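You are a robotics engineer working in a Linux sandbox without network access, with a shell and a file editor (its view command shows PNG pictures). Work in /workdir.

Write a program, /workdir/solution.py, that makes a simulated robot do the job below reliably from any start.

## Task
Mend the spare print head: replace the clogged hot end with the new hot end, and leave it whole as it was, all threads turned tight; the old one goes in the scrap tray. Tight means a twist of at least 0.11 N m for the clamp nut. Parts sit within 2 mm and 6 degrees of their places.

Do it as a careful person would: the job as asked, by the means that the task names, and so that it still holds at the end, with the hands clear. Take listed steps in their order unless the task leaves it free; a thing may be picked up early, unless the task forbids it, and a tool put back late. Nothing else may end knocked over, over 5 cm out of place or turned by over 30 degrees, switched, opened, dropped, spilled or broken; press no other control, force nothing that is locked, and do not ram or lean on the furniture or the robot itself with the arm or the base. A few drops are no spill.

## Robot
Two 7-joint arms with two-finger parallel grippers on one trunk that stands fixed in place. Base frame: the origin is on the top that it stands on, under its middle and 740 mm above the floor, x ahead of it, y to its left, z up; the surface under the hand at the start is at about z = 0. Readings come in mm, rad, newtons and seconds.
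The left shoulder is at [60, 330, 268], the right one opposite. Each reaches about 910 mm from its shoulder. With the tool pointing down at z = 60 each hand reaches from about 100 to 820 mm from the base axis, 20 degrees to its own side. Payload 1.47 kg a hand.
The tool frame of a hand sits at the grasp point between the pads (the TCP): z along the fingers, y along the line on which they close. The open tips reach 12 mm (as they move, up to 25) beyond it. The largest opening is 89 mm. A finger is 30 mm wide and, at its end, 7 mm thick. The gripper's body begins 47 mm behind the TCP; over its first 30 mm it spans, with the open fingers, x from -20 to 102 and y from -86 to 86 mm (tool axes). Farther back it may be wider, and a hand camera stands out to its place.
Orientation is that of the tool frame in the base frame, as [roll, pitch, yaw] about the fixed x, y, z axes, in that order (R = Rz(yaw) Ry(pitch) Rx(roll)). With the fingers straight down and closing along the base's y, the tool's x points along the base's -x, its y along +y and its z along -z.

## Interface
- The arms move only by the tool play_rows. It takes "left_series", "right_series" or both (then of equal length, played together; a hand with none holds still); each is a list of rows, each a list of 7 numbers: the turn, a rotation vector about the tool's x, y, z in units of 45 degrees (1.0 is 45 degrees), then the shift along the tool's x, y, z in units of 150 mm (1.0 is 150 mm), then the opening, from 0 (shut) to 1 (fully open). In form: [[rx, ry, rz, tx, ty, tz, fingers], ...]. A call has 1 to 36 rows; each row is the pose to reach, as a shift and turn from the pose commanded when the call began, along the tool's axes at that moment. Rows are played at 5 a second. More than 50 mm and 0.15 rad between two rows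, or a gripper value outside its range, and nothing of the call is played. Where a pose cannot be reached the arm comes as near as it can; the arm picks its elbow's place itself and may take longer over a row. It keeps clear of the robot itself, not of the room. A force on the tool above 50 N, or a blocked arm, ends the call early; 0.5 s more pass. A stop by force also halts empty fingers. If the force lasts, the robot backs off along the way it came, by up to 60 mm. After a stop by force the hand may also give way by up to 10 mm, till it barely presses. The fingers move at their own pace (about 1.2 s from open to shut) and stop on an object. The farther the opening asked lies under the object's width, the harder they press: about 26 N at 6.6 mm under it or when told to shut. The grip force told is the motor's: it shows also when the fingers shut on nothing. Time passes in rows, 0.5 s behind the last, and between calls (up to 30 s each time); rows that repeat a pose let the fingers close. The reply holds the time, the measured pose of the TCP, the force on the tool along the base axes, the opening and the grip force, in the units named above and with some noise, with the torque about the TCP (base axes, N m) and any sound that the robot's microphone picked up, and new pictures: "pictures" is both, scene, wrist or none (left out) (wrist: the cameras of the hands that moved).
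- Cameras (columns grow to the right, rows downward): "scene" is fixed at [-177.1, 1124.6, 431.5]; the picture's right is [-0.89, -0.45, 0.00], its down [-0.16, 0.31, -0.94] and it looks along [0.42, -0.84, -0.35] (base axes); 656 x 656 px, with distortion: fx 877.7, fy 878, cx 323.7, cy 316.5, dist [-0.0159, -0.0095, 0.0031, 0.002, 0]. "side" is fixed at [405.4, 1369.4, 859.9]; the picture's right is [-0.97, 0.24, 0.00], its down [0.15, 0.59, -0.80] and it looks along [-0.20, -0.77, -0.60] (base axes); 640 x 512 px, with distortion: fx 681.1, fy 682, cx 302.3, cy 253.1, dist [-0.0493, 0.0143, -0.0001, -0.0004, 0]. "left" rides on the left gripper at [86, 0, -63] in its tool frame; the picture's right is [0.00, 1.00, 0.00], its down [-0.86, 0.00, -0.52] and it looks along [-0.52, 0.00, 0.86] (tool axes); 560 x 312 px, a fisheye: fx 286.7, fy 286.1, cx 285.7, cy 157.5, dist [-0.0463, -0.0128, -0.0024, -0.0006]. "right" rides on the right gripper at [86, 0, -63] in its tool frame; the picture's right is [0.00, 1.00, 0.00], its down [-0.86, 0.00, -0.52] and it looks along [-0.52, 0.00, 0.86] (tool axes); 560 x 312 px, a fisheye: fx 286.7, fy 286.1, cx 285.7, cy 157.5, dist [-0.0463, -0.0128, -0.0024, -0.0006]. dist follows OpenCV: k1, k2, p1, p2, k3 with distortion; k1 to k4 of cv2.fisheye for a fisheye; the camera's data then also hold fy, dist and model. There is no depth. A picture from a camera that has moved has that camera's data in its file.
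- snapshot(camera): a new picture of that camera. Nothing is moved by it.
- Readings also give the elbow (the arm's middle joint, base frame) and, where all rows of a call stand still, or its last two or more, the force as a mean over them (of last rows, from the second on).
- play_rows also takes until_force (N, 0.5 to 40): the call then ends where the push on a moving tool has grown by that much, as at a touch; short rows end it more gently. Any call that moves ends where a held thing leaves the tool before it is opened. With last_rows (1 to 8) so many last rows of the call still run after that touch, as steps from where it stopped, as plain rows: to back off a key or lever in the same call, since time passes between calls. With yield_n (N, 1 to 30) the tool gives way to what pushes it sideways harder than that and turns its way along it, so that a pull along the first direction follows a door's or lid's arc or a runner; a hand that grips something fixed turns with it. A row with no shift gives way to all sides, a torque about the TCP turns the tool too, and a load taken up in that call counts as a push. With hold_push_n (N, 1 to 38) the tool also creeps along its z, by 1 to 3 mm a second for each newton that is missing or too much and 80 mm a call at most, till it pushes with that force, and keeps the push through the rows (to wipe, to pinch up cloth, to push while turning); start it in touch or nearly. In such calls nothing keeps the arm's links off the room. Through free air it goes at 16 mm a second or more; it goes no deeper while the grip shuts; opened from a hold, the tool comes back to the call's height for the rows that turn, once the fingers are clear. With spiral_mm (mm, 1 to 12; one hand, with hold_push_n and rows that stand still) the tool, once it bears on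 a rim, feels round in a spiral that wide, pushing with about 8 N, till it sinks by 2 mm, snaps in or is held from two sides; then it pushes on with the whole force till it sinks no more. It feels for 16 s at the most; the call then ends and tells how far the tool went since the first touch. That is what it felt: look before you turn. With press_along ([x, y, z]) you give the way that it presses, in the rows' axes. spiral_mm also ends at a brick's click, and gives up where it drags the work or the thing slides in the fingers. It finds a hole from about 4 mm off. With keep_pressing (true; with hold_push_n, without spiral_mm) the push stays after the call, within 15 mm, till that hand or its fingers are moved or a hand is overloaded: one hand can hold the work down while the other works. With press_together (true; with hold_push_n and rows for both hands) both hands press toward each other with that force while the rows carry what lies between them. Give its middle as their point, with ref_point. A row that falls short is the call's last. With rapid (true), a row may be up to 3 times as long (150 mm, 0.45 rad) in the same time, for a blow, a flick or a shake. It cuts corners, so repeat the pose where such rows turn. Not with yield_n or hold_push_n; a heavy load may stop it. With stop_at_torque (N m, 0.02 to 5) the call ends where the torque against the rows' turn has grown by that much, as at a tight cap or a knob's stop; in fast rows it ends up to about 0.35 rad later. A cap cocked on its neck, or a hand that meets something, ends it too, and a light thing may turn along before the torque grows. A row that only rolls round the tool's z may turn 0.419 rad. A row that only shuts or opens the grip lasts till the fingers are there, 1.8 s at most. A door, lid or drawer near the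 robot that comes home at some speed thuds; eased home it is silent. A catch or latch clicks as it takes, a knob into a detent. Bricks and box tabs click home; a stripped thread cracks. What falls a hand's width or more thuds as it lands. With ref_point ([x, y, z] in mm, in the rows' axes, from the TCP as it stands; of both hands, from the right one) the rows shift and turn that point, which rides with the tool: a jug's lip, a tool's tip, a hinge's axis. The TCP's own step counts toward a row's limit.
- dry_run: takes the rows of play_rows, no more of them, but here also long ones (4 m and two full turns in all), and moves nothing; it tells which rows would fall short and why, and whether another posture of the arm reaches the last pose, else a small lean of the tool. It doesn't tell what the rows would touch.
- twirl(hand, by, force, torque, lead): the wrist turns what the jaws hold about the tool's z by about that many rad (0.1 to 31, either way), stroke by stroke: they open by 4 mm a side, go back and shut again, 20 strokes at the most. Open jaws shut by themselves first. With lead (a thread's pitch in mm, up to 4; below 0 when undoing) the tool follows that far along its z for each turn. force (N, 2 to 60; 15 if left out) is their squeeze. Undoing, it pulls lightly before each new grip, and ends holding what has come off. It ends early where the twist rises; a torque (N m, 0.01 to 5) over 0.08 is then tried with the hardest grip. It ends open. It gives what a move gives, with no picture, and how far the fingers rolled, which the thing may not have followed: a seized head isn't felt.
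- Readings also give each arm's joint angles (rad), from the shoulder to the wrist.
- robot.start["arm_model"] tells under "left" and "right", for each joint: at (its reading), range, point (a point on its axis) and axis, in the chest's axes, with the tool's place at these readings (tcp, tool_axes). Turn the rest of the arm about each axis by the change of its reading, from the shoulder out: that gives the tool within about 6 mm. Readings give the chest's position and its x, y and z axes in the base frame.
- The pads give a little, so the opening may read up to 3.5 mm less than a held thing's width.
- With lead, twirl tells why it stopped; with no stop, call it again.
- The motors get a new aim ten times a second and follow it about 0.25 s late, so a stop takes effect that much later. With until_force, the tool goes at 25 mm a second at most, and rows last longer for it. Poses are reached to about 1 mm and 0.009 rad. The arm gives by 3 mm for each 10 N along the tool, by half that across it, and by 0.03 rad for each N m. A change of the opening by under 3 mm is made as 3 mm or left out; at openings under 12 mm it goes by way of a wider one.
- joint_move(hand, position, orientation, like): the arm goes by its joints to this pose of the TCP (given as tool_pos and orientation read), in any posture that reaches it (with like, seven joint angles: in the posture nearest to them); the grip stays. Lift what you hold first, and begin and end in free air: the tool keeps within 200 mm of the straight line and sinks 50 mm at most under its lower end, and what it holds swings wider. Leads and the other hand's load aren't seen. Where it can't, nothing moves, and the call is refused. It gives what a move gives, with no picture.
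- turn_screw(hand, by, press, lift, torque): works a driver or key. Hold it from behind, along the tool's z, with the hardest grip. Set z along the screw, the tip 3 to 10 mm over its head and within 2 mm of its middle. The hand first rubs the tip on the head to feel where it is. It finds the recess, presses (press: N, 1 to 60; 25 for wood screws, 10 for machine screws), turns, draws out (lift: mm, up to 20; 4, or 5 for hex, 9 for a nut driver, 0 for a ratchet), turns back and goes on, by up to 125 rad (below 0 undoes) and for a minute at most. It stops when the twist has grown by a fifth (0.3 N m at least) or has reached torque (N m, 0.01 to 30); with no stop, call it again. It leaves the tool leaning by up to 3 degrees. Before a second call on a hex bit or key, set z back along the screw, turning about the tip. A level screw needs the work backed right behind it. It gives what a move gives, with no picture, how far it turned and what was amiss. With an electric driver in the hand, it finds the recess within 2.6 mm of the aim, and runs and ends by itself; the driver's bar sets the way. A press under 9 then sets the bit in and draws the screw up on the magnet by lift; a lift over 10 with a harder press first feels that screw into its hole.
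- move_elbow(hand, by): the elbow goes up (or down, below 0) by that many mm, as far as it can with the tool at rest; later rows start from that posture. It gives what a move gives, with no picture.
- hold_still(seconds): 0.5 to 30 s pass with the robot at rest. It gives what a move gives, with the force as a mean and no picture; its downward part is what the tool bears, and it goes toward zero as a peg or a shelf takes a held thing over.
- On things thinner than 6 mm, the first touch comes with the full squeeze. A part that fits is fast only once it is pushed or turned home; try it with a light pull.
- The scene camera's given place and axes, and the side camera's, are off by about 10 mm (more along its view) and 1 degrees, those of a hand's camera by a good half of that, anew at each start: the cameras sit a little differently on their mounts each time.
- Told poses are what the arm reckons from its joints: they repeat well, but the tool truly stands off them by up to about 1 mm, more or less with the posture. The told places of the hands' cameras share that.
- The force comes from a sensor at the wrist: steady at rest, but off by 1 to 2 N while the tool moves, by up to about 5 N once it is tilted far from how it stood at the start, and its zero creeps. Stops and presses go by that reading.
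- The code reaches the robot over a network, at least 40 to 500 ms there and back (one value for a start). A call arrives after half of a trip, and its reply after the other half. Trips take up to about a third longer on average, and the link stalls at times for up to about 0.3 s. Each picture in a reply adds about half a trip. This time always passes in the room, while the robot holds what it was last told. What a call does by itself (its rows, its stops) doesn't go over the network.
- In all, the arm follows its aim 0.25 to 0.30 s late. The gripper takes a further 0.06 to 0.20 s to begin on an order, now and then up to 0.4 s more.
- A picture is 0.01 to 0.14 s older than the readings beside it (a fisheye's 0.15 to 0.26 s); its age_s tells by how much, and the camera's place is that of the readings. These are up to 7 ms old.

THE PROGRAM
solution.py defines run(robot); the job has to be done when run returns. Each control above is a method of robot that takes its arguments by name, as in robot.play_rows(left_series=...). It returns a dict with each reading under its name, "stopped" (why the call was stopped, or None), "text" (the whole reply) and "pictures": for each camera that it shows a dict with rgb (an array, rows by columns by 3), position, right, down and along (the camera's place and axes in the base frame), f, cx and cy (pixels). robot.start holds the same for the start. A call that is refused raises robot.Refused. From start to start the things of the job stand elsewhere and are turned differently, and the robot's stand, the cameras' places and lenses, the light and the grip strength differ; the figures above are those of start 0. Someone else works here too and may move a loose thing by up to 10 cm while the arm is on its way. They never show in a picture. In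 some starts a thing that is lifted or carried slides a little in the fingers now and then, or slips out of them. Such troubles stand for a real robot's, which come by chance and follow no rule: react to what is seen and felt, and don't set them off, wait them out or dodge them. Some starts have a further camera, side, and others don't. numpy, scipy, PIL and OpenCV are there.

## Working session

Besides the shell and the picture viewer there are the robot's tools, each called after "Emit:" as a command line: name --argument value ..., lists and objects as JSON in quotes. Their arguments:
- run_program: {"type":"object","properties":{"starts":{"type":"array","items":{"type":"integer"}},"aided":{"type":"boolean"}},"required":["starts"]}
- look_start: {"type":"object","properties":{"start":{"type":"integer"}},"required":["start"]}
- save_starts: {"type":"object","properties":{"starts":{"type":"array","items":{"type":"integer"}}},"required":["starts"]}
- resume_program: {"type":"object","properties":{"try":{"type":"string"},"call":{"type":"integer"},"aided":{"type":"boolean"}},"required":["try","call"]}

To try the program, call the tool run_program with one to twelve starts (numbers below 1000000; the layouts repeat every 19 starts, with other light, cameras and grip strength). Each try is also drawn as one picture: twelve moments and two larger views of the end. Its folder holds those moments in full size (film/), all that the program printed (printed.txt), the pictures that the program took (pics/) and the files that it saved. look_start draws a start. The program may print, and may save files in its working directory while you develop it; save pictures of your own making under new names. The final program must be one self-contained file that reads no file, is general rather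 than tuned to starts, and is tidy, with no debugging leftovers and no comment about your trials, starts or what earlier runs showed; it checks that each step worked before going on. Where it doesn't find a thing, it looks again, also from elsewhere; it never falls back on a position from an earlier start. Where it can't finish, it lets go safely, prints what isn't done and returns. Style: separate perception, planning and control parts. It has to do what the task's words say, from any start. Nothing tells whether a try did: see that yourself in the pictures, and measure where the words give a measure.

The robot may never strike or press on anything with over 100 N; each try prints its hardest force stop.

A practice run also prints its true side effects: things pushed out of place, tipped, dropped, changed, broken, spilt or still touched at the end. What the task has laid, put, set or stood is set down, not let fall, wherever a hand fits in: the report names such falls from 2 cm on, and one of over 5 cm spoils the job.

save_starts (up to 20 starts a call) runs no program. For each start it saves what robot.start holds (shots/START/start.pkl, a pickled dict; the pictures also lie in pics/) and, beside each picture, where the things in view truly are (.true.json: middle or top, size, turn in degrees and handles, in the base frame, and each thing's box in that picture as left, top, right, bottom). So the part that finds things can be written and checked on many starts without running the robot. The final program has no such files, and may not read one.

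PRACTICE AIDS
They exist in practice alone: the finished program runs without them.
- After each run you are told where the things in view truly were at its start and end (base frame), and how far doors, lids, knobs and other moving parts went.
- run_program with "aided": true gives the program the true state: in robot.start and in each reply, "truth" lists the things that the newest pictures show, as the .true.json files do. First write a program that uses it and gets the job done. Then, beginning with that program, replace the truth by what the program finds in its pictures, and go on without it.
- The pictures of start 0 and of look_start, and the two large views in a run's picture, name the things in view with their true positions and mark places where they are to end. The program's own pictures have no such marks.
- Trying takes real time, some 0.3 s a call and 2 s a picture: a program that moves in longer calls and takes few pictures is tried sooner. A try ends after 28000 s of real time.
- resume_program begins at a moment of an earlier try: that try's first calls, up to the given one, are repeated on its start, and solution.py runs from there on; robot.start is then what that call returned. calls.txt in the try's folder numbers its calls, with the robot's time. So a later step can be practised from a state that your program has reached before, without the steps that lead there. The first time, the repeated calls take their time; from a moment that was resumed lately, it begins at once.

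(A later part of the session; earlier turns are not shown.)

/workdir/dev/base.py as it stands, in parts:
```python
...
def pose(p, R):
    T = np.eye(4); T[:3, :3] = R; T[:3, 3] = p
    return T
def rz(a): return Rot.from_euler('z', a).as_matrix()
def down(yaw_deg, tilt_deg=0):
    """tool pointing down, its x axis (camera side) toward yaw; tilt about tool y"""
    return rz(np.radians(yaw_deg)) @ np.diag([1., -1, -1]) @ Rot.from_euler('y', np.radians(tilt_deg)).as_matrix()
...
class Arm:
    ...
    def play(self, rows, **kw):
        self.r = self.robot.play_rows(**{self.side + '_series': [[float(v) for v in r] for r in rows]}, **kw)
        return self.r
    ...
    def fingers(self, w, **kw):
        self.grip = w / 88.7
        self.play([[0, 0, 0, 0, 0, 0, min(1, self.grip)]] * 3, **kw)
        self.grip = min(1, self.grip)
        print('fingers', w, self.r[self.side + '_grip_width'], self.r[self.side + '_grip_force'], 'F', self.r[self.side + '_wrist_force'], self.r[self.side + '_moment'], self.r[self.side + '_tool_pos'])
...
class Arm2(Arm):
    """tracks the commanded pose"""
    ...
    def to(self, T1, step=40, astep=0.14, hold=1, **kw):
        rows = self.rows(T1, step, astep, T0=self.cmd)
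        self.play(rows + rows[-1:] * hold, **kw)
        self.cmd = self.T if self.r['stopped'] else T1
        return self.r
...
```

```bash
cd /workdir; ls; ls dev runs; cat dev/kin.py; cat dev/base.py; cat dev/e8.py
```

```text
dev
pics
runs
shots
solution.py
start0
tools_list.py
v
dev:
base.py
cam.py
e1.py
e2.py
e3.py
e4.py
e5.py
e6.py
e7.py
e8.py
kin.py
ov.py
rect.py

runs:
002_start9
003_start7
004_start15
005_start9
006_start9
007_start9
008_start9
import numpy as np
UPPER = np.array([52.5, 0., 293.]); FORE = np.array([-77.5, 0., 342.5]); WRIST = np.array([-76., 0., 247.])
def rot(axis, a):
    a = np.asarray(a, float)
    R = np.zeros(a.shape + (3, 3)); i, j, k = axis, (axis + 1) % 3, (axis + 2) % 3
    R[..., i, i] = 1; R[..., j, j] = R[..., k, k] = np.cos(a); R[..., k, j] = np.sin(a); R[..., j, k] = -np.sin(a)
    return R
def wrap(a): return (a + np.pi) % (2 * np.pi) - np.pi
def mv(R, v): return np.einsum('...ij,...j->...i', R, v)
def tr(R): return np.swapaxes(R, -1, -2)
class Kin:
    def __init__(self, start, side):
        m = start['arm_model'][side]
        self.shoulder = np.array(start['chest position']) + np.array(m['point'][0])
        self.mirror = np.sign(m['axis'][0][2])
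        self.sign = np.array([self.mirror, 1] * 3 + [self.mirror])
        self.lo, self.hi = np.array(m['range']).T
    def frames(self, q):
        q = np.asarray(q) * self.sign
        Rs = []; R = np.eye(3)
        for i in range(7):
            R = R @ rot(1 if i % 2 else 2, q[..., i]); Rs.append(R)
        S = np.broadcast_to(self.shoulder, q.shape[:-1] + (3,))
        E = S + Rs[2] @ UPPER; W = E + Rs[3] @ FORE; P = W + Rs[5] @ WRIST
        Rs[6] = Rs[6] @ rot(2, np.pi)
        return Rs, [S, S, E, E, W, W, P]
    def fk(self, q):
        Rs, ps = self.frames(q)
        T = np.zeros(Rs[6].shape[:-2] + (4, 4)); T[..., :3, :3] = Rs[6]; T[..., :3, 3] = ps[6]; T[..., 3, 3] = 1
        return T
    def ik(self, T, roll):
        """all postures for wrist rolls: (..., 4, 7), nan where none"""
        q7 = np.asarray(roll) * self.mirror
        R6 = T[..., :3, :3] @ rot(2, -np.pi - q7)
        w = T[..., :3, 3] - R6 @ WRIST - self.shoulder
        q7 = np.broadcast_to(q7, w.shape[:-1])
        d = np.linalg.norm(w, axis=-1); a, b = np.linalg.norm(UPPER), np.linalg.norm(FORE)
        with np.errstate(invalid='ignore', divide='ignore'):
            q4 = np.arccos((d * d - a * a - b * b) / (2 * a * b)) + np.arctan2(UPPER[0], UPPER[2]) - np.arctan2(FORE[0], FORE[2])
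            R34 = rot(1, q4)
            v = mv(tr(R34), UPPER) + FORE          # shoulder->wrist in link 4's frame
            u = mv(tr(R6), w)                       # the same in link 6's frame
            out = []
            for s in (1, -1):
                q5 = np.arcsin(-u[..., 1] / v[..., 0]); q5 = q5 if s > 0 else np.pi - q5
                v5 = mv(rot(2, -q5), v)
                q6 = np.arctan2(v5[..., 0], v5[..., 2]) - np.arctan2(u[..., 0], u[..., 2])
                R3 = R6 @ rot(1, -q6) @ rot(2, -q5) @ tr(R34)
                for t in (1, -1):
                    q2 = t * np.arccos(np.clip(R3[..., 2, 2], -1, 1))
                    q1 = np.arctan2(t * R3[..., 1, 2], t * R3[..., 0, 2])
                    q3 = np.arctan2(t * R3[..., 2, 1], -t * R3[..., 2, 0])
                    out.append(np.stack([wrap(q1), q2, wrap(q3), q4, wrap(q5), wrap(q6), q7], -1))
        return np.stack(out, -2) * self.sign
import numpy as np, cv2, pickle
from scipy.spatial.transform import Rotation as Rot

def pose(p, R):
    T = np.eye(4); T[:3, :3] = R; T[:3, 3] = p
    return T
def rz(a): return Rot.from_euler('z', a).as_matrix()
def down(yaw_deg, tilt_deg=0):
    """tool pointing down, its x axis (camera side) toward yaw; tilt about tool y"""
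    return rz(np.radians(yaw_deg)) @ np.diag([1., -1, -1]) @ Rot.from_euler('y', np.radians(tilt_deg)).as_matrix()
def tool(r, s):
    return pose(r[s + '_tool_pos'], Rot.from_euler('xyz', r[s + '_orientation']).as_matrix())
CAM = np.array([86., 0, -63]); ALONG = np.array([-0.5188, 0, 0.8549])
def view(target, yaw, dist, tilt=0):
    R = down(yaw, tilt)
    return pose(np.array(target) - R @ (CAM + dist * ALONG), R)

class Arm:
    def __init__(self, robot, side):
        self.robot, self.side = robot, side
        self.r = robot.start; self.grip = min(1., self.r[side + '_grip_width'] / 88.7); self.log = []
    @property
    def T(self): return tool(self.r, self.side)
    @property
    def q(self): return np.array(self.r[self.side + '_joint angles'])
    def rows(self, T1, step=40, astep=0.14, T0=None):
        T0 = self.T if T0 is None else T0
        D = np.linalg.inv(T0) @ T1
        rv = Rot.from_matrix(D[:3, :3]).as_rotvec(); t = D[:3, 3]
        n = int(max(1, np.ceil(np.linalg.norm(t) / step), np.ceil(np.linalg.norm(rv) / astep)))
        return [[*(rv * k / n / (np.pi / 4)), *(t * k / n / 150), self.grip] for k in range(1, n + 1)]
    def play(self, rows, **kw):
        self.r = self.robot.play_rows(**{self.side + '_series': [[float(v) for v in r] for r in rows]}, **kw)
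        return self.r
    def move(self, T1, step=40, **kw):
        rows = self.rows(T1, step)
        while len(rows) > 35:
            self.play(rows[:30]); rows = self.rows(T1, step)
        self.play(rows + rows[-1:], **kw)
        e = np.linalg.inv(T1) @ self.T
        print('move', np.round(T1[:3, 3], 1), 'err', np.round(e[:3, 3], 1), round(np.linalg.norm(Rot.from_matrix(e[:3, :3]).as_rotvec()), 4), 'F', self.r[self.side + '_wrist_force'], self.r['stopped'], 't', self.r['time'])
        return self.r
    def fingers(self, w, **kw):
        self.grip = w / 88.7
        self.play([[0, 0, 0, 0, 0, 0, min(1, self.grip)]] * 3, **kw)
        self.grip = min(1, self.grip)
        print('fingers', w, self.r[self.side + '_grip_width'], self.r[self.side + '_grip_force'], 'F', self.r[self.side + '_wrist_force'], self.r[self.side + '_moment'], self.r[self.side + '_tool_pos'])
    def snap(self, name, cam=None):
        r = self.robot.snapshot(camera=cam or self.side)
        if not self.log: print({k: v for k, v in r.items() if k != 'pictures'})
        self.log.append(dict(name=name, pic=r['pictures'][cam or self.side], T=self.T, q=self.q, width=self.r[self.side + '_grip_width'], truth=r.get('truth')))
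        pickle.dump(self.log, open(f'log_{self.side}.pkl', 'wb'))
        return r

def jm(a, q, step=0.6, quiet=False):
    k = Kin(a.robot.start if 'arm_model' in a.robot.start else START, a.side); q0 = a.q; q = np.array(q, float)
    n = int(max(1, np.ceil(abs(q - q0).max() / step)))
    for i in range(1, n + 1):
        qi = q0 + (q - q0) * i / n; T = k.fk(qi)
        try:
            a.r = a.robot.joint_move(hand=a.side, position=T[:3, 3].tolist(), orientation=Rot.from_matrix(T[:3, :3]).as_euler('xyz').tolist(), like=qi.tolist())
        except a.robot.Refused as e:
            print('REFUSED', np.round(qi, 2), np.round(T[:3, 3]), e); return False
    if not quiet: print('jm', np.round(q, 2), 'dq', np.round(a.q - q, 3), 'dp', np.round((a.T - T)[:3, 3], 1), a.r['stopped'], 't', a.r['time'])
    return True
def best_ik(a, T, ref=None):
    k = Kin(a.robot.start if 'arm_model' in a.robot.start else START, a.side)
    Q = k.ik(T, np.linspace(-2.9, 2.9, 233)).reshape(-1, 7)
    Q = Q[np.all((Q > k.lo + .1) & (Q < k.hi - .1), 1)]
    if not len(Q): print('no ik', T[:3, 3]); return None
    if ref is None: c = (Q[:, 2] ** 2 + Q[:, 4] ** 2)
    else: c = ((Q - ref) ** 2).sum(1)
    return Q[np.argmin(c)]
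def go(a, T, ref=None):
    q = best_ik(a, T, ref)
    return q is not None and jm(a, q)
START = {'chest position': [0, 0, 268.], 'arm_model': {s: {'point': [[60, m * -330., 0]], 'axis': [[0, 0, m]], 'range': [[-3.05433, 3.05433], [-2.02458, 2.05949], [-3.05433, 3.05433], [-0.05236, 3.15905], [-3.05433, 3.05433], [-1.65806, 3.10669], [-3.05433, 3.05433]]} for s, m in (('left', -1), ('right', 1))}}
def brief(a, tag):
    r = a.r; s = a.side
    print(tag, 't', r['time'], 'p', r[s + '_tool_pos'], r[s + '_orientation'], 'F', r[s + '_wrist_force'], r[s + '_moment'], 'w', r[s + '_grip_width'], r[s + '_grip_force'], 'stopped:', r['stopped'], {k: v for k, v in r.items() if not k.startswith(('left', 'right', 'chest', 'text', 'pictures', 'time', 'stopped', 'truth'))})
def tru(r, *names):
    for t in r.get('truth') or []:
        if t['name'] in names: print('   truth', t['name'], t['centre'], t['yaw'], t['tilt'], t['foot_top_z'])
class Arm2(Arm):
    """tracks the commanded pose"""
    def jgo(self, T, ref=None):
        ok = go(self, T, ref); self.cmd = T if ok else self.T; return ok
    def to(self, T1, step=40, astep=0.14, hold=1, **kw):
        rows = self.rows(T1, step, astep, T0=self.cmd)
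        self.play(rows + rows[-1:] * hold, **kw)
        self.cmd = self.T if self.r['stopped'] else T1
        return self.r
    def err(self):
        e = np.linalg.inv(self.cmd) @ self.T
        return np.round(self.T[:3, 3] - self.cmd[:3, 3], 2).tolist(), np.round(Rot.from_matrix(e[:3, :3]).as_rotvec() * 1000, 1).tolist()
    def still(self, s=0.5): self.r = self.robot.hold_still(seconds=s); return self.r
    def look(self, name):
        self.still(); return self.snap(name)
def mz(a, n=6):
    v = [a.still()[a.side + '_moment'][2] for _ in range(n)]
    return '%.3f +- %.3f' % (np.mean(v), np.std(v))
def yawof(r): return [t['yaw'] for t in r['truth'] if t['name'] == 'clamp nut']
def run(robot):
    a = Arm2(robot, 'right'); a.grip = 15 / 88.7; a.cmd = a.T
    a.fingers(30); print('free', mz(a))
    a.to(pose([253, 156, 96.5], down(0)), astep=.3); print('free', mz(a))
    a.fingers(0); print('shut', mz(a), yawof(a.snap('n')))
    for i in range(10):
        a.to(a.cmd @ pose([0, 0, 0], rz(0.06))); print(i, mz(a, 4), a.r['right_grip_width'], a.r['right_grip_force'], yawof(a.r), a.r['stopped'])
    a.fingers(30); a.to(pose([253, 156, 96.5], down(0)), astep=.3)
    for tq in (0.15, 0.25, 0.4):
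        a.r = robot.twirl(hand='right', by=1.0, lead=0.8, force=40, torque=tq); brief(a, 'twirl'); print(yawof(a.snap('n')))
```

```bash
cd /workdir/dev; cat cam.py; cat rect.py; cat ../tools_list.py; python3 ../tools_list.py | head -80
```

```text
import numpy as np, cv2
def project(pic, P):
    P = np.asarray(P, float)
    X = (P - pic['position']) @ np.array([pic['right'], pic['down'], pic['along']]).T
    k = pic['dist']
    if pic['model'] == 'fisheye':
        r = np.hypot(X[..., 0], X[..., 1]); th = np.arctan2(r, X[..., 2]); t2 = th * th
        s = th * (1 + t2 * (k[0] + t2 * (k[1] + t2 * (k[2] + t2 * k[3])))) / np.maximum(r, 1e-9)
        x, y = X[..., 0] * s, X[..., 1] * s
    else:
        a, b = X[..., 0] / X[..., 2], X[..., 1] / X[..., 2]; r2 = a * a + b * b
        s = 1 + r2 * (k[0] + r2 * (k[1] + r2 * k[4]))
        x = a * s + 2 * k[2] * a * b + k[3] * (r2 + 2 * a * a); y = b * s + k[2] * (r2 + 2 * b * b) + 2 * k[3] * a * b
    return np.stack([pic['cx'] + pic['f'] * x, pic['cy'] + pic['fy'] * y], -1)
def rays(pic, uv):
    uv = np.asarray(uv, float); x = (uv[..., 0] - pic['cx']) / pic['f']; y = (uv[..., 1] - pic['cy']) / pic['fy']; k = pic['dist']
    if pic['model'] == 'fisheye':
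        r = np.maximum(np.hypot(x, y), 1e-9); th = r.copy()
        for _ in range(12):
            t2 = th * th; th = r / (1 + t2 * (k[0] + t2 * (k[1] + t2 * (k[2] + t2 * k[3]))))
        d = np.stack([x / r * np.sin(th), y / r * np.sin(th), np.cos(th)], -1)
    else:
        a, b = x, y
        for _ in range(8):
            r2 = a * a + b * b; s = 1 + r2 * (k[0] + r2 * (k[1] + r2 * k[4]))
            a, b = (x - 2 * k[2] * a * b - k[3] * (r2 + 2 * a * a)) / s, (y - k[2] * (r2 + 2 * b * b) - 2 * k[3] * a * b) / s
        d = np.stack([a, b, np.ones_like(a)], -1); d /= np.linalg.norm(d, axis=-1, keepdims=True)
    return d @ np.array([pic['right'], pic['down'], pic['along']])
def onplane(pic, uv, z):
    d = rays(pic, uv); return pic['position'] + d * ((z - pic['position'][2]) / d[..., 2])[..., None]
import numpy as np, cv2
from cam import *
def rect(pic,O,U,V,ur,vr,s=2.0,grid=20,gamma=0.7,lab=2):
    u=np.arange(ur[0],ur[1],1/s); v=np.arange(vr[0],vr[1],1/s)
    P=np.array(O)+u[None,:,None]*np.array(U)+v[:,None,None]*np.array(V)
    uv=project(pic,P).astype(np.float32)
    im=cv2.remap(pic['rgb'][:,:,::-1],uv[...,0],uv[...,1],cv2.INTER_CUBIC)
    im=(255*(im/255.)**gamma).astype(np.uint8); o=im.copy()
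    if grid:
        for g in np.arange(np.ceil(ur[0]/grid)*grid,ur[1],grid): cv2.line(o,(int((g-ur[0])*s),0),(int((g-ur[0])*s),9999),(0,255,255) if g else (0,0,255))
        for g in np.arange(np.ceil(vr[0]/grid)*grid,vr[1],grid): cv2.line(o,(0,int((g-vr[0])*s)),(9999,int((g-vr[0])*s)),(0,255,255) if g else (0,0,255))
        im=cv2.addWeighted(im,.65,o,.35,0)
        for g in np.arange(np.ceil(ur[0]/grid/lab)*grid*lab,ur[1],grid*lab): cv2.putText(im,'%g'%g,(int((g-ur[0])*s)+1,12),0,.42,(0,0,255))
        for g in np.arange(np.ceil(vr[0]/grid/lab)*grid*lab,vr[1],grid*lab): cv2.putText(im,'%g'%g,(1,int((g-vr[0])*s)-1),0,.42,(0,0,255))
    return im
import pickle, json, glob
for i in range(19):
    s=pickle.load(open(f'shots/{i}/start.pkl','rb'))
    th={}
    for f in glob.glob(f'shots/{i}/pics/*.true.json'):
        for t in json.load(open(f))['things']:
            k=(t['name'],tuple(t.get('centre',t.get('top'))))
            th[k]=t
    print('==',i,list(s['pictures']),s['left_tool_pos'],s['left_orientation'],s['right_tool_pos'],s['right_orientation'],s['chest position'], s['pictures']['scene']['position'], s['pictures']['scene']['along'])
    for k,t in sorted(th.items()):
        if t['name'] in('ball bearing','axle pin','scrap'): continue
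        print('    ',t['name'],t.get('centre',t.get('top')),t['size'],t['yaw'],t.get('tilt'))Traceback (most recent call last):
  File "/workdir/dev/../tools_list.py", line 3, in <module>
    s=pickle.load(open(f'shots/{i}/start.pkl','rb'))
                  ~~~~^^^^^^^^^^^^^^^^^^^^^^^^^^^^^
FileNotFoundError: [Errno 2] No such file or directory: 'shots/0/start.pkl'
```

```bash
cd /workdir/dev; cat kin.py base.py e8.py > ../solution.py; cd ..; python3 tools_list.py | cut -c1-200 | head -150
```

```text
== 0 ['scene', 'right', 'left', 'side'] [68.4, 730.3, 373.0] [-3.142, 0.0, -3.141] [390.4, 32.4, 331.6] [3.141, 0.0, 3.142] [-0.1, -0.0, 267.9] [-177.1 1124.6  431.5] [ 0.4207 -0.8369 -0.3501]
     clamp nut [253.0, 356.0, 70.0] [21.0, 21.0, 22.0] -90.0 0
     clogged hot end [209.0, 370.0, 44.0] [22.0, 67.0, 22.0] -90.0 0
     fan shroud [228.0, 370.0, 50.0] [44.0, 66.0, 38.0] -90.0 0
     leaflet [479.0, -280.0, 133.0] [420.0, 193.0, 265.0] -90.0 0
     leaflet [497.0, 333.0, 133.0] [420.0, 193.0, 265.0] -93.0 0
     new hot end [319.0, 323.0, 11.0] [22.0, 67.0, 22.0] 154.0 0
     scrap tray [230.0, 570.0, 13.0] [130.0, 100.0, 25.0] -87.0 0
== 1 ['scene', 'right', 'left', 'side'] [68.4, 730.4, 265.3] [-3.141, 0.0, 3.141] [455.1, 83.1, 299.6] [3.14, 0.0, -3.14] [0.1, 0.0, 268.0] [-117.8   54.6  773.9] [ 0.2715  0.3506 -0.8963]
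     clamp nut [253.0, 356.0, 70.0] [21.0, 21.0, 22.0] -90.0 0
     clogged hot end [209.0, 370.0, 44.0] [22.0, 67.0, 22.0] -90.0 0
     fan shroud [228.0, 370.0, 50.0] [44.0, 66.0, 38.0] -90.0 0
     leaflet [448.0, 431.0, 133.0] [420.0, 193.0, 265.0] -101.0 0
     leaflet [479.0, -280.0, 133.0] [420.0, 193.0, 265.0] -90.0 0
     new hot end [196.0, 146.0, 11.0] [22.0, 67.0, 22.0] 154.0 2
     scrap tray [230.0, 570.0, 13.0] [130.0, 100.0, 25.0] -87.0 0
== 2 ['scene', 'right', 'left', 'side'] [315.7, -55.0, 373.7] [-3.14, 0.0, 3.139] [357.4, -404.5, 351.1] [-3.141, 0.0, 3.141] [-0.2, 0.2, 268.0] [-569.9   19.   304.7] [ 0.9123 -0.3648 -0.186 ]
     clamp nut [139.0, -135.0, 70.0] [21.0, 21.0, 22.0] -45.0 0
     clogged hot end [99.0, -156.0, 44.0] [22.0, 67.0, 22.0] -45.0 0
     fan shroud [112.0, -143.0, 50.0] [44.0, 66.0, 38.0] -45.0 0
     leaflet [353.0, -9.0, 133.0] [420.0, 193.0, 265.0] -46.0 0
     new hot end [362.0, -245.0, 11.0] [22.0, 67.0, 22.0] 88.0 0
== 3 ['scene', 'right', 'left', 'side'] [68.3, 730.4, 287.4] [3.14, 0.0, 3.141] [462.4, 22.4, 298.6] [-3.141, 0.0, 3.141] [-0.0, -0.0, 268.0] [-323.8 1043.2  384.4] [ 0.6173 -0.745  -0.2529]
     clamp nut [253.0, 356.0, 70.0] [21.0, 21.0, 22.0] -90.0 0
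     clogged hot end [209.0, 370.0, 44.0] [22.0, 67.0, 22.0] -90.0 0
     fan shroud [228.0, 370.0, 50.0] [44.0, 66.0, 38.0] -90.0 0
     leaflet [479.0, -280.0, 133.0] [420.0, 193.0, 265.0] -90.0 0
     new hot end [305.0, 193.0, 11.0] [22.0, 67.0, 22.0] -97.0 0
     scrap tray [230.0, 570.0, 13.0] [130.0, 100.0, 25.0] -87.0 0
== 4 ['scene', 'right', 'left', 'side'] [68.5, 730.3, 347.4] [-3.142, 0.0, -3.142] [389.1, 44.6, 286.6] [3.141, 0.0, -3.141] [0.1, -0.0, 268.1] [-522.7 1263.6  609.2] [ 0.5816 -0.7274 -0.3642]
     clamp nut [253.0, 356.0, 70.0] [21.0, 21.0, 22.0] -90.0 0
     clogged hot end [209.0, 370.0, 44.0] [22.0, 67.0, 22.0] -90.0 0
     fan shroud [228.0, 370.0, 50.0] [44.0, 66.0, 38.0] -90.0 0
     leaflet [413.0, 430.0, 133.0] [420.0, 193.0, 265.0] -85.0 0
     leaflet [479.0, -280.0, 133.0] [420.0, 193.0, 265.0] -90.0 0
     new hot end [235.0, 264.0, 11.0] [22.0, 67.0, 22.0] 48.0 0
     scrap tray [230.0, 570.0, 13.0] [130.0, 100.0, 25.0] -87.0 0
== 5 ['scene', 'right', 'left', 'side'] [439.1, 474.5, 295.2] [-3.141, 0.002, 3.14] [456.4, 76.1, 276.6] [-3.142, 0.0, 3.142] [0.0, 0.1, 267.9] [ 262.5 -468.2  419.2] [-0.0774  0.9527 -0.2939]
     clamp nut [253.0, 256.0, 70.0] [21.0, 21.0, 22.0] -90.0 0
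     clogged hot end [209.0, 270.0, 44.0] [22.0, 67.0, 22.0] -90.0 0
     fan shroud [228.0, 270.0, 50.0] [44.0, 66.0, 38.0] -90.0 0
     leaflet [494.0, 332.0, 133.0] [420.0, 193.0, 265.0] -94.0 0
     new hot end [133.0, 208.0, 11.0] [22.0, 67.0, 22.0] -176.0 0
     scrap tray [230.0, 470.0, 13.0] [130.0, 100.0, 25.0] -87.0 0
== 6 ['scene', 'right', 'left', 'side'] [319.3, -28.3, 368.0] [-3.142, 0.0, 3.142] [323.1, -425.3, 368.5] [3.141, 0.0, -3.141] [-0.0, 0.0, 268.0] [-905.7 -170.3  570.7] [ 0.9332 -0.0292 -0.3581]
     clamp nut [139.0, -64.0, 70.0] [21.0, 21.0, 22.0] -45.0 0
     clogged hot end [99.0, -85.0, 44.0] [22.0, 67.0, 22.0] -45.0 0
     fan shroud [112.0, -72.0, 50.0] [44.0, 66.0, 38.0] -45.0 0
     leaflet [340.0, 17.0, 133.0] [420.0, 193.0, 265.0] -49.0 0
     new hot end [307.0, -278.0, 11.0] [22.0, 67.0, 22.0] 18.0 0
     turntable base [559.0, -544.0, 30.0] [122.0, 122.0, 60.0] -45.0 0
== 7 ['scene', 'right', 'left', 'side'] [453.8, 452.2, 292.7] [3.141, -0.002, 3.14] [460.7, 39.4, 338.9] [-3.139, 0.0, 3.142] [-0.1, 0.1, 268.0] [ 721.9 -505.6  412.8] [-0.6596  0.6926 -0.292 ]
     clamp nut [97.0, 94.0, 70.0] [21.0, 21.0, 22.0] 90.0 0
     clogged hot end [141.0, 80.0, 44.0] [22.0, 67.0, 22.0] 90.0 0
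     fan shroud [122.0, 80.0, 50.0] [44.0, 66.0, 38.0] 90.0 0
     new hot end [40.0, 95.0, 11.0] [22.0, 67.0, 22.0] 95.0 0
== 8 ['scene', 'right', 'left', 'side'] [186.2, 710.1, 368.8] [-3.141, 0.0, 3.142] [387.0, 62.5, 354.4] [3.142, 0.0, 3.14] [-0.2, 0.1, 267.9] [-110.  1162.2  345.5] [ 0.3545 -0.914  -0.1976]
     clamp nut [253.0, 256.0, 70.0] [21.0, 21.0, 22.0] -90.0 0
     clogged hot end [209.0, 270.0, 44.0] [22.0, 67.0, 22.0] -90.0 0
     fan shroud [228.0, 270.0, 50.0] [44.0, 66.0, 38.0] -90.0 0
     leaflet [507.0, 354.0, 133.0] [420.0, 193.0, 265.0] -88.0 0
     new hot end [332.0, 197.0, 11.0] [22.0, 67.0, 22.0] -133.0 0
     scrap tray [230.0, 470.0, 13.0] [130.0, 100.0, 25.0] -87.0 0
== 9 ['scene', 'right', 'left', 'side'] [323.9, 473.3, 373.2] [3.142, 0.0, -3.14] [462.2, 17.4, 338.6] [-3.142, 0.0, 3.141] [-0.0, -0.1, 267.9] [ 202.  -546.7  450.2] [ 0.0892  0.9442 -0.3171]
     clamp nut [253.0, 156.0, 70.0] [21.0, 21.0, 22.0] -90.0 0
     clogged hot end [209.0, 170.0, 44.0] [22.0, 67.0, 22.0] -90.0 0
     fan shroud [228.0, 170.0, 50.0] [44.0, 66.0, 38.0] -90.0 0
     leaflet [453.0, 274.0, 133.0] [420.0, 193.0, 265.0] -75.0 0
     new hot end [117.0, 197.0, 11.0] [22.0, 67.0, 22.0] 85.0 0
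     scrap tray [230.0, 370.0, 13.0] [130.0, 100.0, 25.0] -87.0 0
== 10 ['scene', 'right', 'left', 'side'] [360.2, 513.1, 326.8] [-3.141, 0.0, 3.141] [384.2, 75.6, 312.5] [3.141, 0.002, 3.141] [0.1, -0.0, 267.9] [-186.8 -341.3  500.6] [ 0.4787  0.7793 -0.4044]
     clamp nut [253.0, 256.0, 70.0] [21.0, 21.0, 22.0] -90.0 0
     clogged hot end [209.0, 270.0, 44.0] [22.0, 67.0, 22.0] -90.0 0
     fan shroud [228.0, 270.0, 50.0] [44.0, 66.0, 38.0] -90.0 0
     leaflet [505.0, 291.0, 133.0] [420.0, 193.0, 265.0] -89.0 0
     new hot end [338.0, 214.0, 11.0] [22.0, 67.0, 22.0] 96.0 0
     scrap tray [133.0, 184.0, 13.0] [130.0, 100.0, 25.0] -102.0 0
== 11 ['scene', 'right', 'left', 'side'] [68.2, 730.5, 334.1] [3.141, 0.0, -3.142] [389.5, 39.5, 281.1] [3.142, 0.0, 3.141] [0.1, 0.1, 268.2] [-372.  1427.   409.9] [ 0.4582 -0.8613 -0.2194]
     clamp nut [253.0, 356.0, 70.0] [21.0, 21.0, 22.0] -90.0 0
     clogged hot end [209.0, 370.0, 44.0] [22.0, 67.0, 22.0] -90.0 0
     fan shroud [228.0, 370.0, 50.0] [44.0, 66.0, 38.0] -90.0 0
     leaflet [403.0, 442.0, 133.0] [420.0, 193.0, 265.0] -90.0 0
     leaflet [479.0, -280.0, 133.0] [420.0, 193.0, 265.0] -90.0 0
     new hot end [238.0, 272.0, 11.0] [22.0, 67.0, 22.0] -47.0 0
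     scrap tray [230.0, 570.0, 13.0] [130.0, 100.0, 25.0] -87.0 0
== 12 ['scene', 'right', 'left', 'side'] [68.2, 730.7, 363.3] [3.141, 0.0, 3.142] [462.6, 10.2, 301.9] [-3.141, 0.0, -3.142] [0.2, -0.1, 268.0] [-971.7 1475.8  871.8] [ 0.6164 -0.6812 -0.3951]
     clamp nut [253.0, 356.0, 70.0] [21.0, 21.0, 22.0] -90.0 0
     clogged hot end [209.0, 370.0, 44.0] [22.0, 67.0, 22.0] -90.0 0
     fan shroud [228.0, 370.0, 50.0] [44.0, 66.0, 38.0] -90.0 0
     leaflet [479.0, -280.0, 133.0] [420.0, 193.0, 265.0] -90.0 0
     new hot end [18.0, 179.0, 11.0] [22.0, 67.0, 22.0] 64.0 0
     scrap tray [230.0, 570.0, 13.0] [130.0, 100.0, 25.0] -87.0 0
== 13 ['scene', 'right', 'left', 'side'] [332.7, 491.3, 346.8] [-3.14, 0.0, -3.142] [462.0, 7.3, 316.7] [-3.142, 0.0, -3.14] [0.0, 0.0, 268.2] [-210.3  928.3  415.4] [ 0.5189 -0.7942 -0.3161]
     clamp nut [253.0, 256.0, 70.0] [21.0, 21.0, 22.0] -90.0 0
     clogged hot end [209.0, 270.0, 44.0] [22.0, 67.0, 22.0] -90.0 0
     fan shroud [228.0, 270.0, 50.0] [44.0, 66.0, 38.0] -90.0 0
     leaflet [467.0, 298.0, 133.0] [420.0, 193.0, 265.0] -81.0 0
     new hot end [274.0, 343.0, 11.0] [22.0, 67.0, 22.0] 47.0 0
     scrap tray [230.0, 470.0, 13.0] [130.0, 100.0, 25.0] -87.0 0
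== 14 ['scene', 'right', 'left', 'side'] [396.5, 504.3, 282.9] [-3.142, 0.0, 3.14] [500.6, 35.1, 299.1] [3.14, 0.0, -3.141] [-0.1, -0.2, 267.9] [ 193.9 1090.2  432.1] [ 0.0168 -0.9368 -0.3495]
     clamp nut [253.0, 256.0, 70.0] [21.0, 21.0, 22.0] -90.0 0
     clogged hot end [209.0, 270.0, 44.0] [22.0, 67.0, 22.0] -90.0 0
     fan shroud [228.0, 270.0, 50.0] [44.0, 66.0, 38.0] -90.0 0
     leaflet [447.0, 289.0, 133.0] [420.0, 193.0, 265.0] -76.0 0
     new hot end [141.0, 140.0, 11.0] [22.0, 67.0, 22.0] -3.0 0
     scrap tray [230.0, 470.0, 13.0] [130.0, 100.0, 25.0] -87.0 0
== 15 ['scene', 'right', 'left', 'side'] [321.2, 333.2, 363.2] [-3.141, 0.0, -3.141] [462.9, -2.3, 333.8] [3.14, 0.002, -3.142] [0.0, 0.1, 267.9] [ 480.5 -654.2  335.8] [-0.3593  0.9055 -0.2256]
     clamp nut [97.0, 94.0, 70.0] [21.0, 21.0, 22.0] 90.0 0
     clogged hot end [141.0, 80.0, 44.0] [22.0, 67.0, 22.0] 90.0 0
     fan shroud [122.0, 80.0, 50.0] [44.0, 66.0, 38.0] 90.0 0
     new hot end [237.0, 64.0, 11.0] [22.0, 67.0, 22.0] -5.0 0
== 16 ['scene', 'right', 'left', 'side'] [186.4, 710.6, 265.2] [3.14, 0.0, 3.14] [455.2, 83.5, 276.7] [-3.141, 0.0, 3.14] [-0.1, 0.1, 268.0] [-210.8 1060.6  486.5] [ 0.4776 -0.7984 -0.3668]
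     clamp nut [253.0, 306.0, 70.0] [21.0, 21.0, 22.0] -90.0 0
     clogged hot end [209.0, 320.0, 44.0] [22.0, 67.0, 22.0] -90.0 0
     fan shroud [228.0, 320.0, 50.0] [44.0, 66.0, 38.0] -90.0 0
     leaflet [500.0, 389.0, 133.0] [420.0, 193.0, 265.0] -92.0 0
     new hot end [286.0, 204.0, 11.0] [22.0, 67.0, 22.0] -33.0 0
     scrap tray [230.0, 520.0, 13.0] [130.0, 100.0, 25.0] -87.0 0
== 17 ['scene', 'right', 'left', 'side'] [331.7, 490.8, 274.0] [-3.141, 0.0, -3.142] [462.2, 24.3, 338.9] [-3.142, 0.0, 3.142] [-0.1, -0.0, 267.8] [ 136.  1055.7  500.1] [ 0.0414 -0.8991 -0.4357]
     clamp nut [253.0, 256.0, 70.0] [21.0, 21.0, 22.0] -90.0 0
     clogged hot end [209.0, 270.0, 44.0] [22.0, 67.0, 22.0] -90.0 0
     fan shroud [228.0, 270.0, 50.0] [44.0, 66.0, 38.0] -90.0 0
     leaflet [453.0, 266.0, 133.0] [420.0, 193.0, 265.0] -74.0 0
     new hot end [157.0, 155.0, 11.0] [22.0, 67.0, 22.0] -115.0 0
     scrap tray [230.0, 470.0, 13.0] [130.0, 100.0, 25.0] -87.0 0
== 18 ['scene', 'right', 'left', 'side'] [351.3, 301.9, 338.5] [3.14, 0.0, -3.14] [462.9, -8.8, 266.5] [3.141, 0.0, 3.142] [0.0, -0.0, 268.0] [ 621.  -613.5  320. ] [-0.5402  0.8207 -0.186 ]
     clamp nut [97.0, 94.0, 70.0] [21.0, 21.0, 22.0] 90.0 0
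     clogged hot end [141.0, 80.0, 44.0] [22.0, 67.0, 22.0] 90.0 0
     fan shroud [122.0, 80.0, 50.0] [44.0, 66.0, 38.0] 90.0 0
     new hot end [220.0, 137.0, 11.0] [22.0, 67.0, 22.0] -67.0 0
     scrap tray [120.0, -120.0, 13.0] [130.0, 100.0, 25.0] 93.0 0
```

Emit:
resume_program --try "008_start9" --call 474 --aided true

```text
start 9: the program ran to its end; ended at 1032 s after 80 calls; force stops 0; side effects: none; picture: runs/009_start9/film.png
truly, at the start (base frame, mm): new hot end middle [117.0, 197.0, 11.0], turned 85.0 degrees; fan shroud middle [228.0, 170.0, 50.0], turned -90.0 degrees; clamp nut middle [253.0, 156.0, 70.0], turned -90.0 degrees; clogged hot end middle [209.0, 170.0, 44.0], turned -90.0 degrees; scrap top [230.0, 370.0, 4.0], turned -87.0 degrees; leaflet middle [453.0, 274.0, 133.0], turned -75.0 degrees; scrap tray middle [230.0, 370.0, 13.0], turned -87.0 degrees; ball bearing middle [290.0, -214.0, 16.0], turned -90.0 degrees
truly, at the end (base frame, mm): new hot end middle [117.0, 197.0, 11.0], turned 85.0 degrees; fan shroud middle [228.0, 170.0, 50.0], turned -90.0 degrees; clamp nut middle [253.0, 156.0, 70.0], turned 163.0 degrees; clogged hot end middle [339.0, -25.0, 11.0], turned -90.0 degrees; scrap top [230.0, 370.0, 4.0], turned -87.0 degrees; leaflet middle [453.0, 274.0, 133.0], turned -75.0 degrees; scrap tray middle [230.0, 370.0, 13.0], turned -87.0 degrees; ball bearing middle [289.0, -248.0, 15.0], turned 0.0 degrees
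, 0.3, 0.4] [-0.05, 0.07, -0.01] [252.8, 156.3, 101.4]
free -0.010 +- 0.000
free -0.008 +- 0.004
fingers 0 20.9 27.9 F [0.0, -2.1, 1.9] [-0.11, 0.09, -0.02] [252.9, 155.9, 96.2]
{'stopped': None, 'text': 'taken', 'taken': '', 'truth': [{'name': 'new hot end', 'centre': [117.0, 197.0, 11.0], 'size': [22.0, 67.0, 22.0], 'yaw': 85.0, 'tilt': 0, 'foot_top_z': [0.0, 22.0]}, {'name': 'fan shroud', 'centre': [228.0, 170.0, 50.0], 'size': [44.0, 66.0, 38.0], 'yaw': -90.0, 'tilt': 0, 'foot_top_z': [31.0, 69.0]}, {'name': 'clamp nut', 'centre': [253.0, 156.0, 70.0], 'size': [21.0, 21.0, 22.0], 'yaw': -170.0, 'tilt': 0, 'foot_top_z': [59.0, 81.0]}, {'name': 'clogged hot end', 'centre': [339.0, -25.0, 11.0], 'size': [22.0, 67.0, 22.0], 'yaw': -90.0, 'tilt': 22, 'foot_top_z': [-3.0, 25.0]}, {'name': 'scrap', 'top': [230.0, 370.0, 4.0], 'size': [124.0, 94.0], 'yaw': -87.0}, {'name': 'leaflet', 'centre': [453.0, 274.0, 133.0], 'size': [420.0, 193.0, 265.0], 'yaw': -75.0, 'tilt': 0, 'foot_top_z': [0.0, 265.0]}, {'name': 'scrap tray', 'centre': [230.0, 370.0, 13.0], 'size': [130.0, 100.0, 25.0], 'yaw': -87.0, 'tilt': 0, 'foot_top_z': [0.0, 25.0]}, {'name': 'axle pin', 'centre': [141.0, -230.0, 7.0], 'size': [14.0, 16.0, 35.0], 'yaw': -170.0, 'tilt': 90, 'foot_top_z': [0.0, 14.0]}, {'name': 'ball bearing', 'centre': [289.0, -248.0, 15.0], 'size': [22.0, 22.0, 7.0], 'yaw': 0.0, 'tilt': 90, 'foot_top_z': [3.0, 27.0]}]}
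shut 0.022 +- 0.020 [-170.0]
0 -0.015 +- 0.018 20.9 27.9 [-173.0] None
1 0.033 +- 0.008 20.9 27.9 [-177.0] None
2 0.025 +- 0.025 20.9 28.2 [180.0] None
3 0.053 +- 0.011 20.9 27.6 [177.0] None
4 0.037 +- 0.008 20.9 27.6 [174.0] None
5 0.045 +- 0.009 20.9 27.9 [171.0] None
6 0.068 +- 0.011 20.9 28.1 [170.0] None
7 0.062 +- 0.015 20.9 27.5 [168.0] None
8 0.048 +- 0.008 21.1 27.8 [168.0] None
9 0.025 +- 0.015 21.1 27.7 [167.0] None
fingers 30 30.0 0.0 F [0.4, 0.3, 0.5] [-0.07, 0.07, 0.0] [252.9, 156.0, 96.9]
twirl t 998.6 p [253.1, 155.9, 96.0] [3.14, -0.003, -0.065] F [0.6, 0.2, 0.5] [-0.04, 0.09, 0.0] w 31.9 0.1 stopped: the twist at the wrist rose to the torque asked for {'fingers rolled': 0.017, 'strokes': 2}
[168.0]
twirl t 1017.0 p [253.0, 155.9, 95.5] [-3.142, -0.002, -1.167] F [0.4, 0.2, 0.5] [-0.03, 0.07, -0.01] w 31.7 0.0 stopped: None {'fingers rolled': 0.995, 'strokes': 2}
[164.0]
twirl t 1032.0 p [252.7, 155.7, 95.1] [-3.141, -0.003, -1.386] F [0.4, 0.0, 0.5] [-0.02, 0.06, -0.01] w 31.9 0.2 stopped: None {'fingers rolled': 0.995, 'strokes': 1}
[163.0]
```

```bash
cd /workdir/dev; cat > e9.py <<'EOF'
def yawof(r): return [t['yaw'] for t in r['truth'] if t['name'] == 'clamp nut']
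def run(robot):
    a = Arm2(robot, 'right'); a.grip = 15 / 88.7; a.cmd = a.T
    P = [253, 156, 96.5]
    def grip(yaw):
        a.grip = 30 / 88.7; a.play([[0, 0, 0, 0, 0, 0, a.grip]] * 2)
        a.to(pose(P, down(yaw)), astep=.3)
        a.grip = 0; a.play([[0, 0, 0, 0, 0, 0, 0]] * 3)
    for step in (0.025, 0.06, 0.15):
        grip(-40); a.to(a.cmd @ pose([0, 0, 0], rz(-1.2)), astep=.15); print('backed off', yawof(a.r))
        for tq in (0.03, 0.05, 0.07, 0.09, 0.11, 0.13, 0.15, 0.17, 0.2, 0.3):
            grip(20); y0 = a.r['right_orientation'][2]; n0 = yawof(a.r); m0 = a.r['right_moment'][2]
            a.to(a.cmd @ pose([0, 0, 0], rz(min(1.2, step * 34))), astep=step * 1.001, stop_at_torque=tq)
            print(step, tq, 'hand', round(np.degrees(a.r['right_orientation'][2] - y0), 1), 'nut', n0, yawof(a.r), 'M', m0, a.r['right_moment'][2], 'w', a.r['right_grip_width'], a.r['right_grip_force'], a.r['right_wrist_force'], str(a.r['stopped'])[:40])
    a.fingers(30)
EOF
cat kin.py base.py e9.py > ../solution.py
python3 - <<'EOF'
import pickle, cv2, numpy as np
L=pickle.load(open('/workdir/runs/005_start9/log_right.pkl','rb'))
print([l['name'] for l in L])
L2=pickle.load(open('/workdir/runs/006_start9/log_right.pkl','rb'))
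print([l['name'] for l in L2])
L3=pickle.load(open('/workdir/runs/007_start9/log_right.pkl','rb'))
print([l['name'] for l in L3])
L4=pickle.load(open('/workdir/runs/008_start9/log_right.pkl','rb'))
print([l['name'] for l in L4])
L5=pickle.load(open('/workdir/runs/002_start9/log_right.pkl','rb'))
print([l['name'] for l in L5])
EOF
```

```text
['plate', 'plate', 'over', 'at', 'grip', 'tw', 'tw', 'tw', 'tw', 'tw', 'tw']
['nut', 'nut', 'nut', 'nonut', 'over', 'at', 'grip', 'lift', 'lift', 'lift', 'lift', 'sh', 'sh', 'open', 'open', 'open', 'open', 'open', 'open']
['at', 'grip', 'lift', 'in', 'in', 'in', 'in', 'in', 'in', 'in', 'in', 'in', 'in', 'in', 'lift', 'old', 'old', 'empty', 'empty', 'empty', 'empty', 'empty']
['sh', 'in', 'in', 'in', 'in', 'in', 'in', 'in', 'in', 'in', 'sh', 'nut', 'in', 'in', 'in', 'in', 'in', 'in', 'in', 'in', 'in', 'n', 'n', 'n', 'n', 'n', 'n', 'n', 'n']
['high', 'y180', 'y225', 'y270', 'y315', 't', 'y135', 'y90', 'plate', 'new', 's', 's']
```

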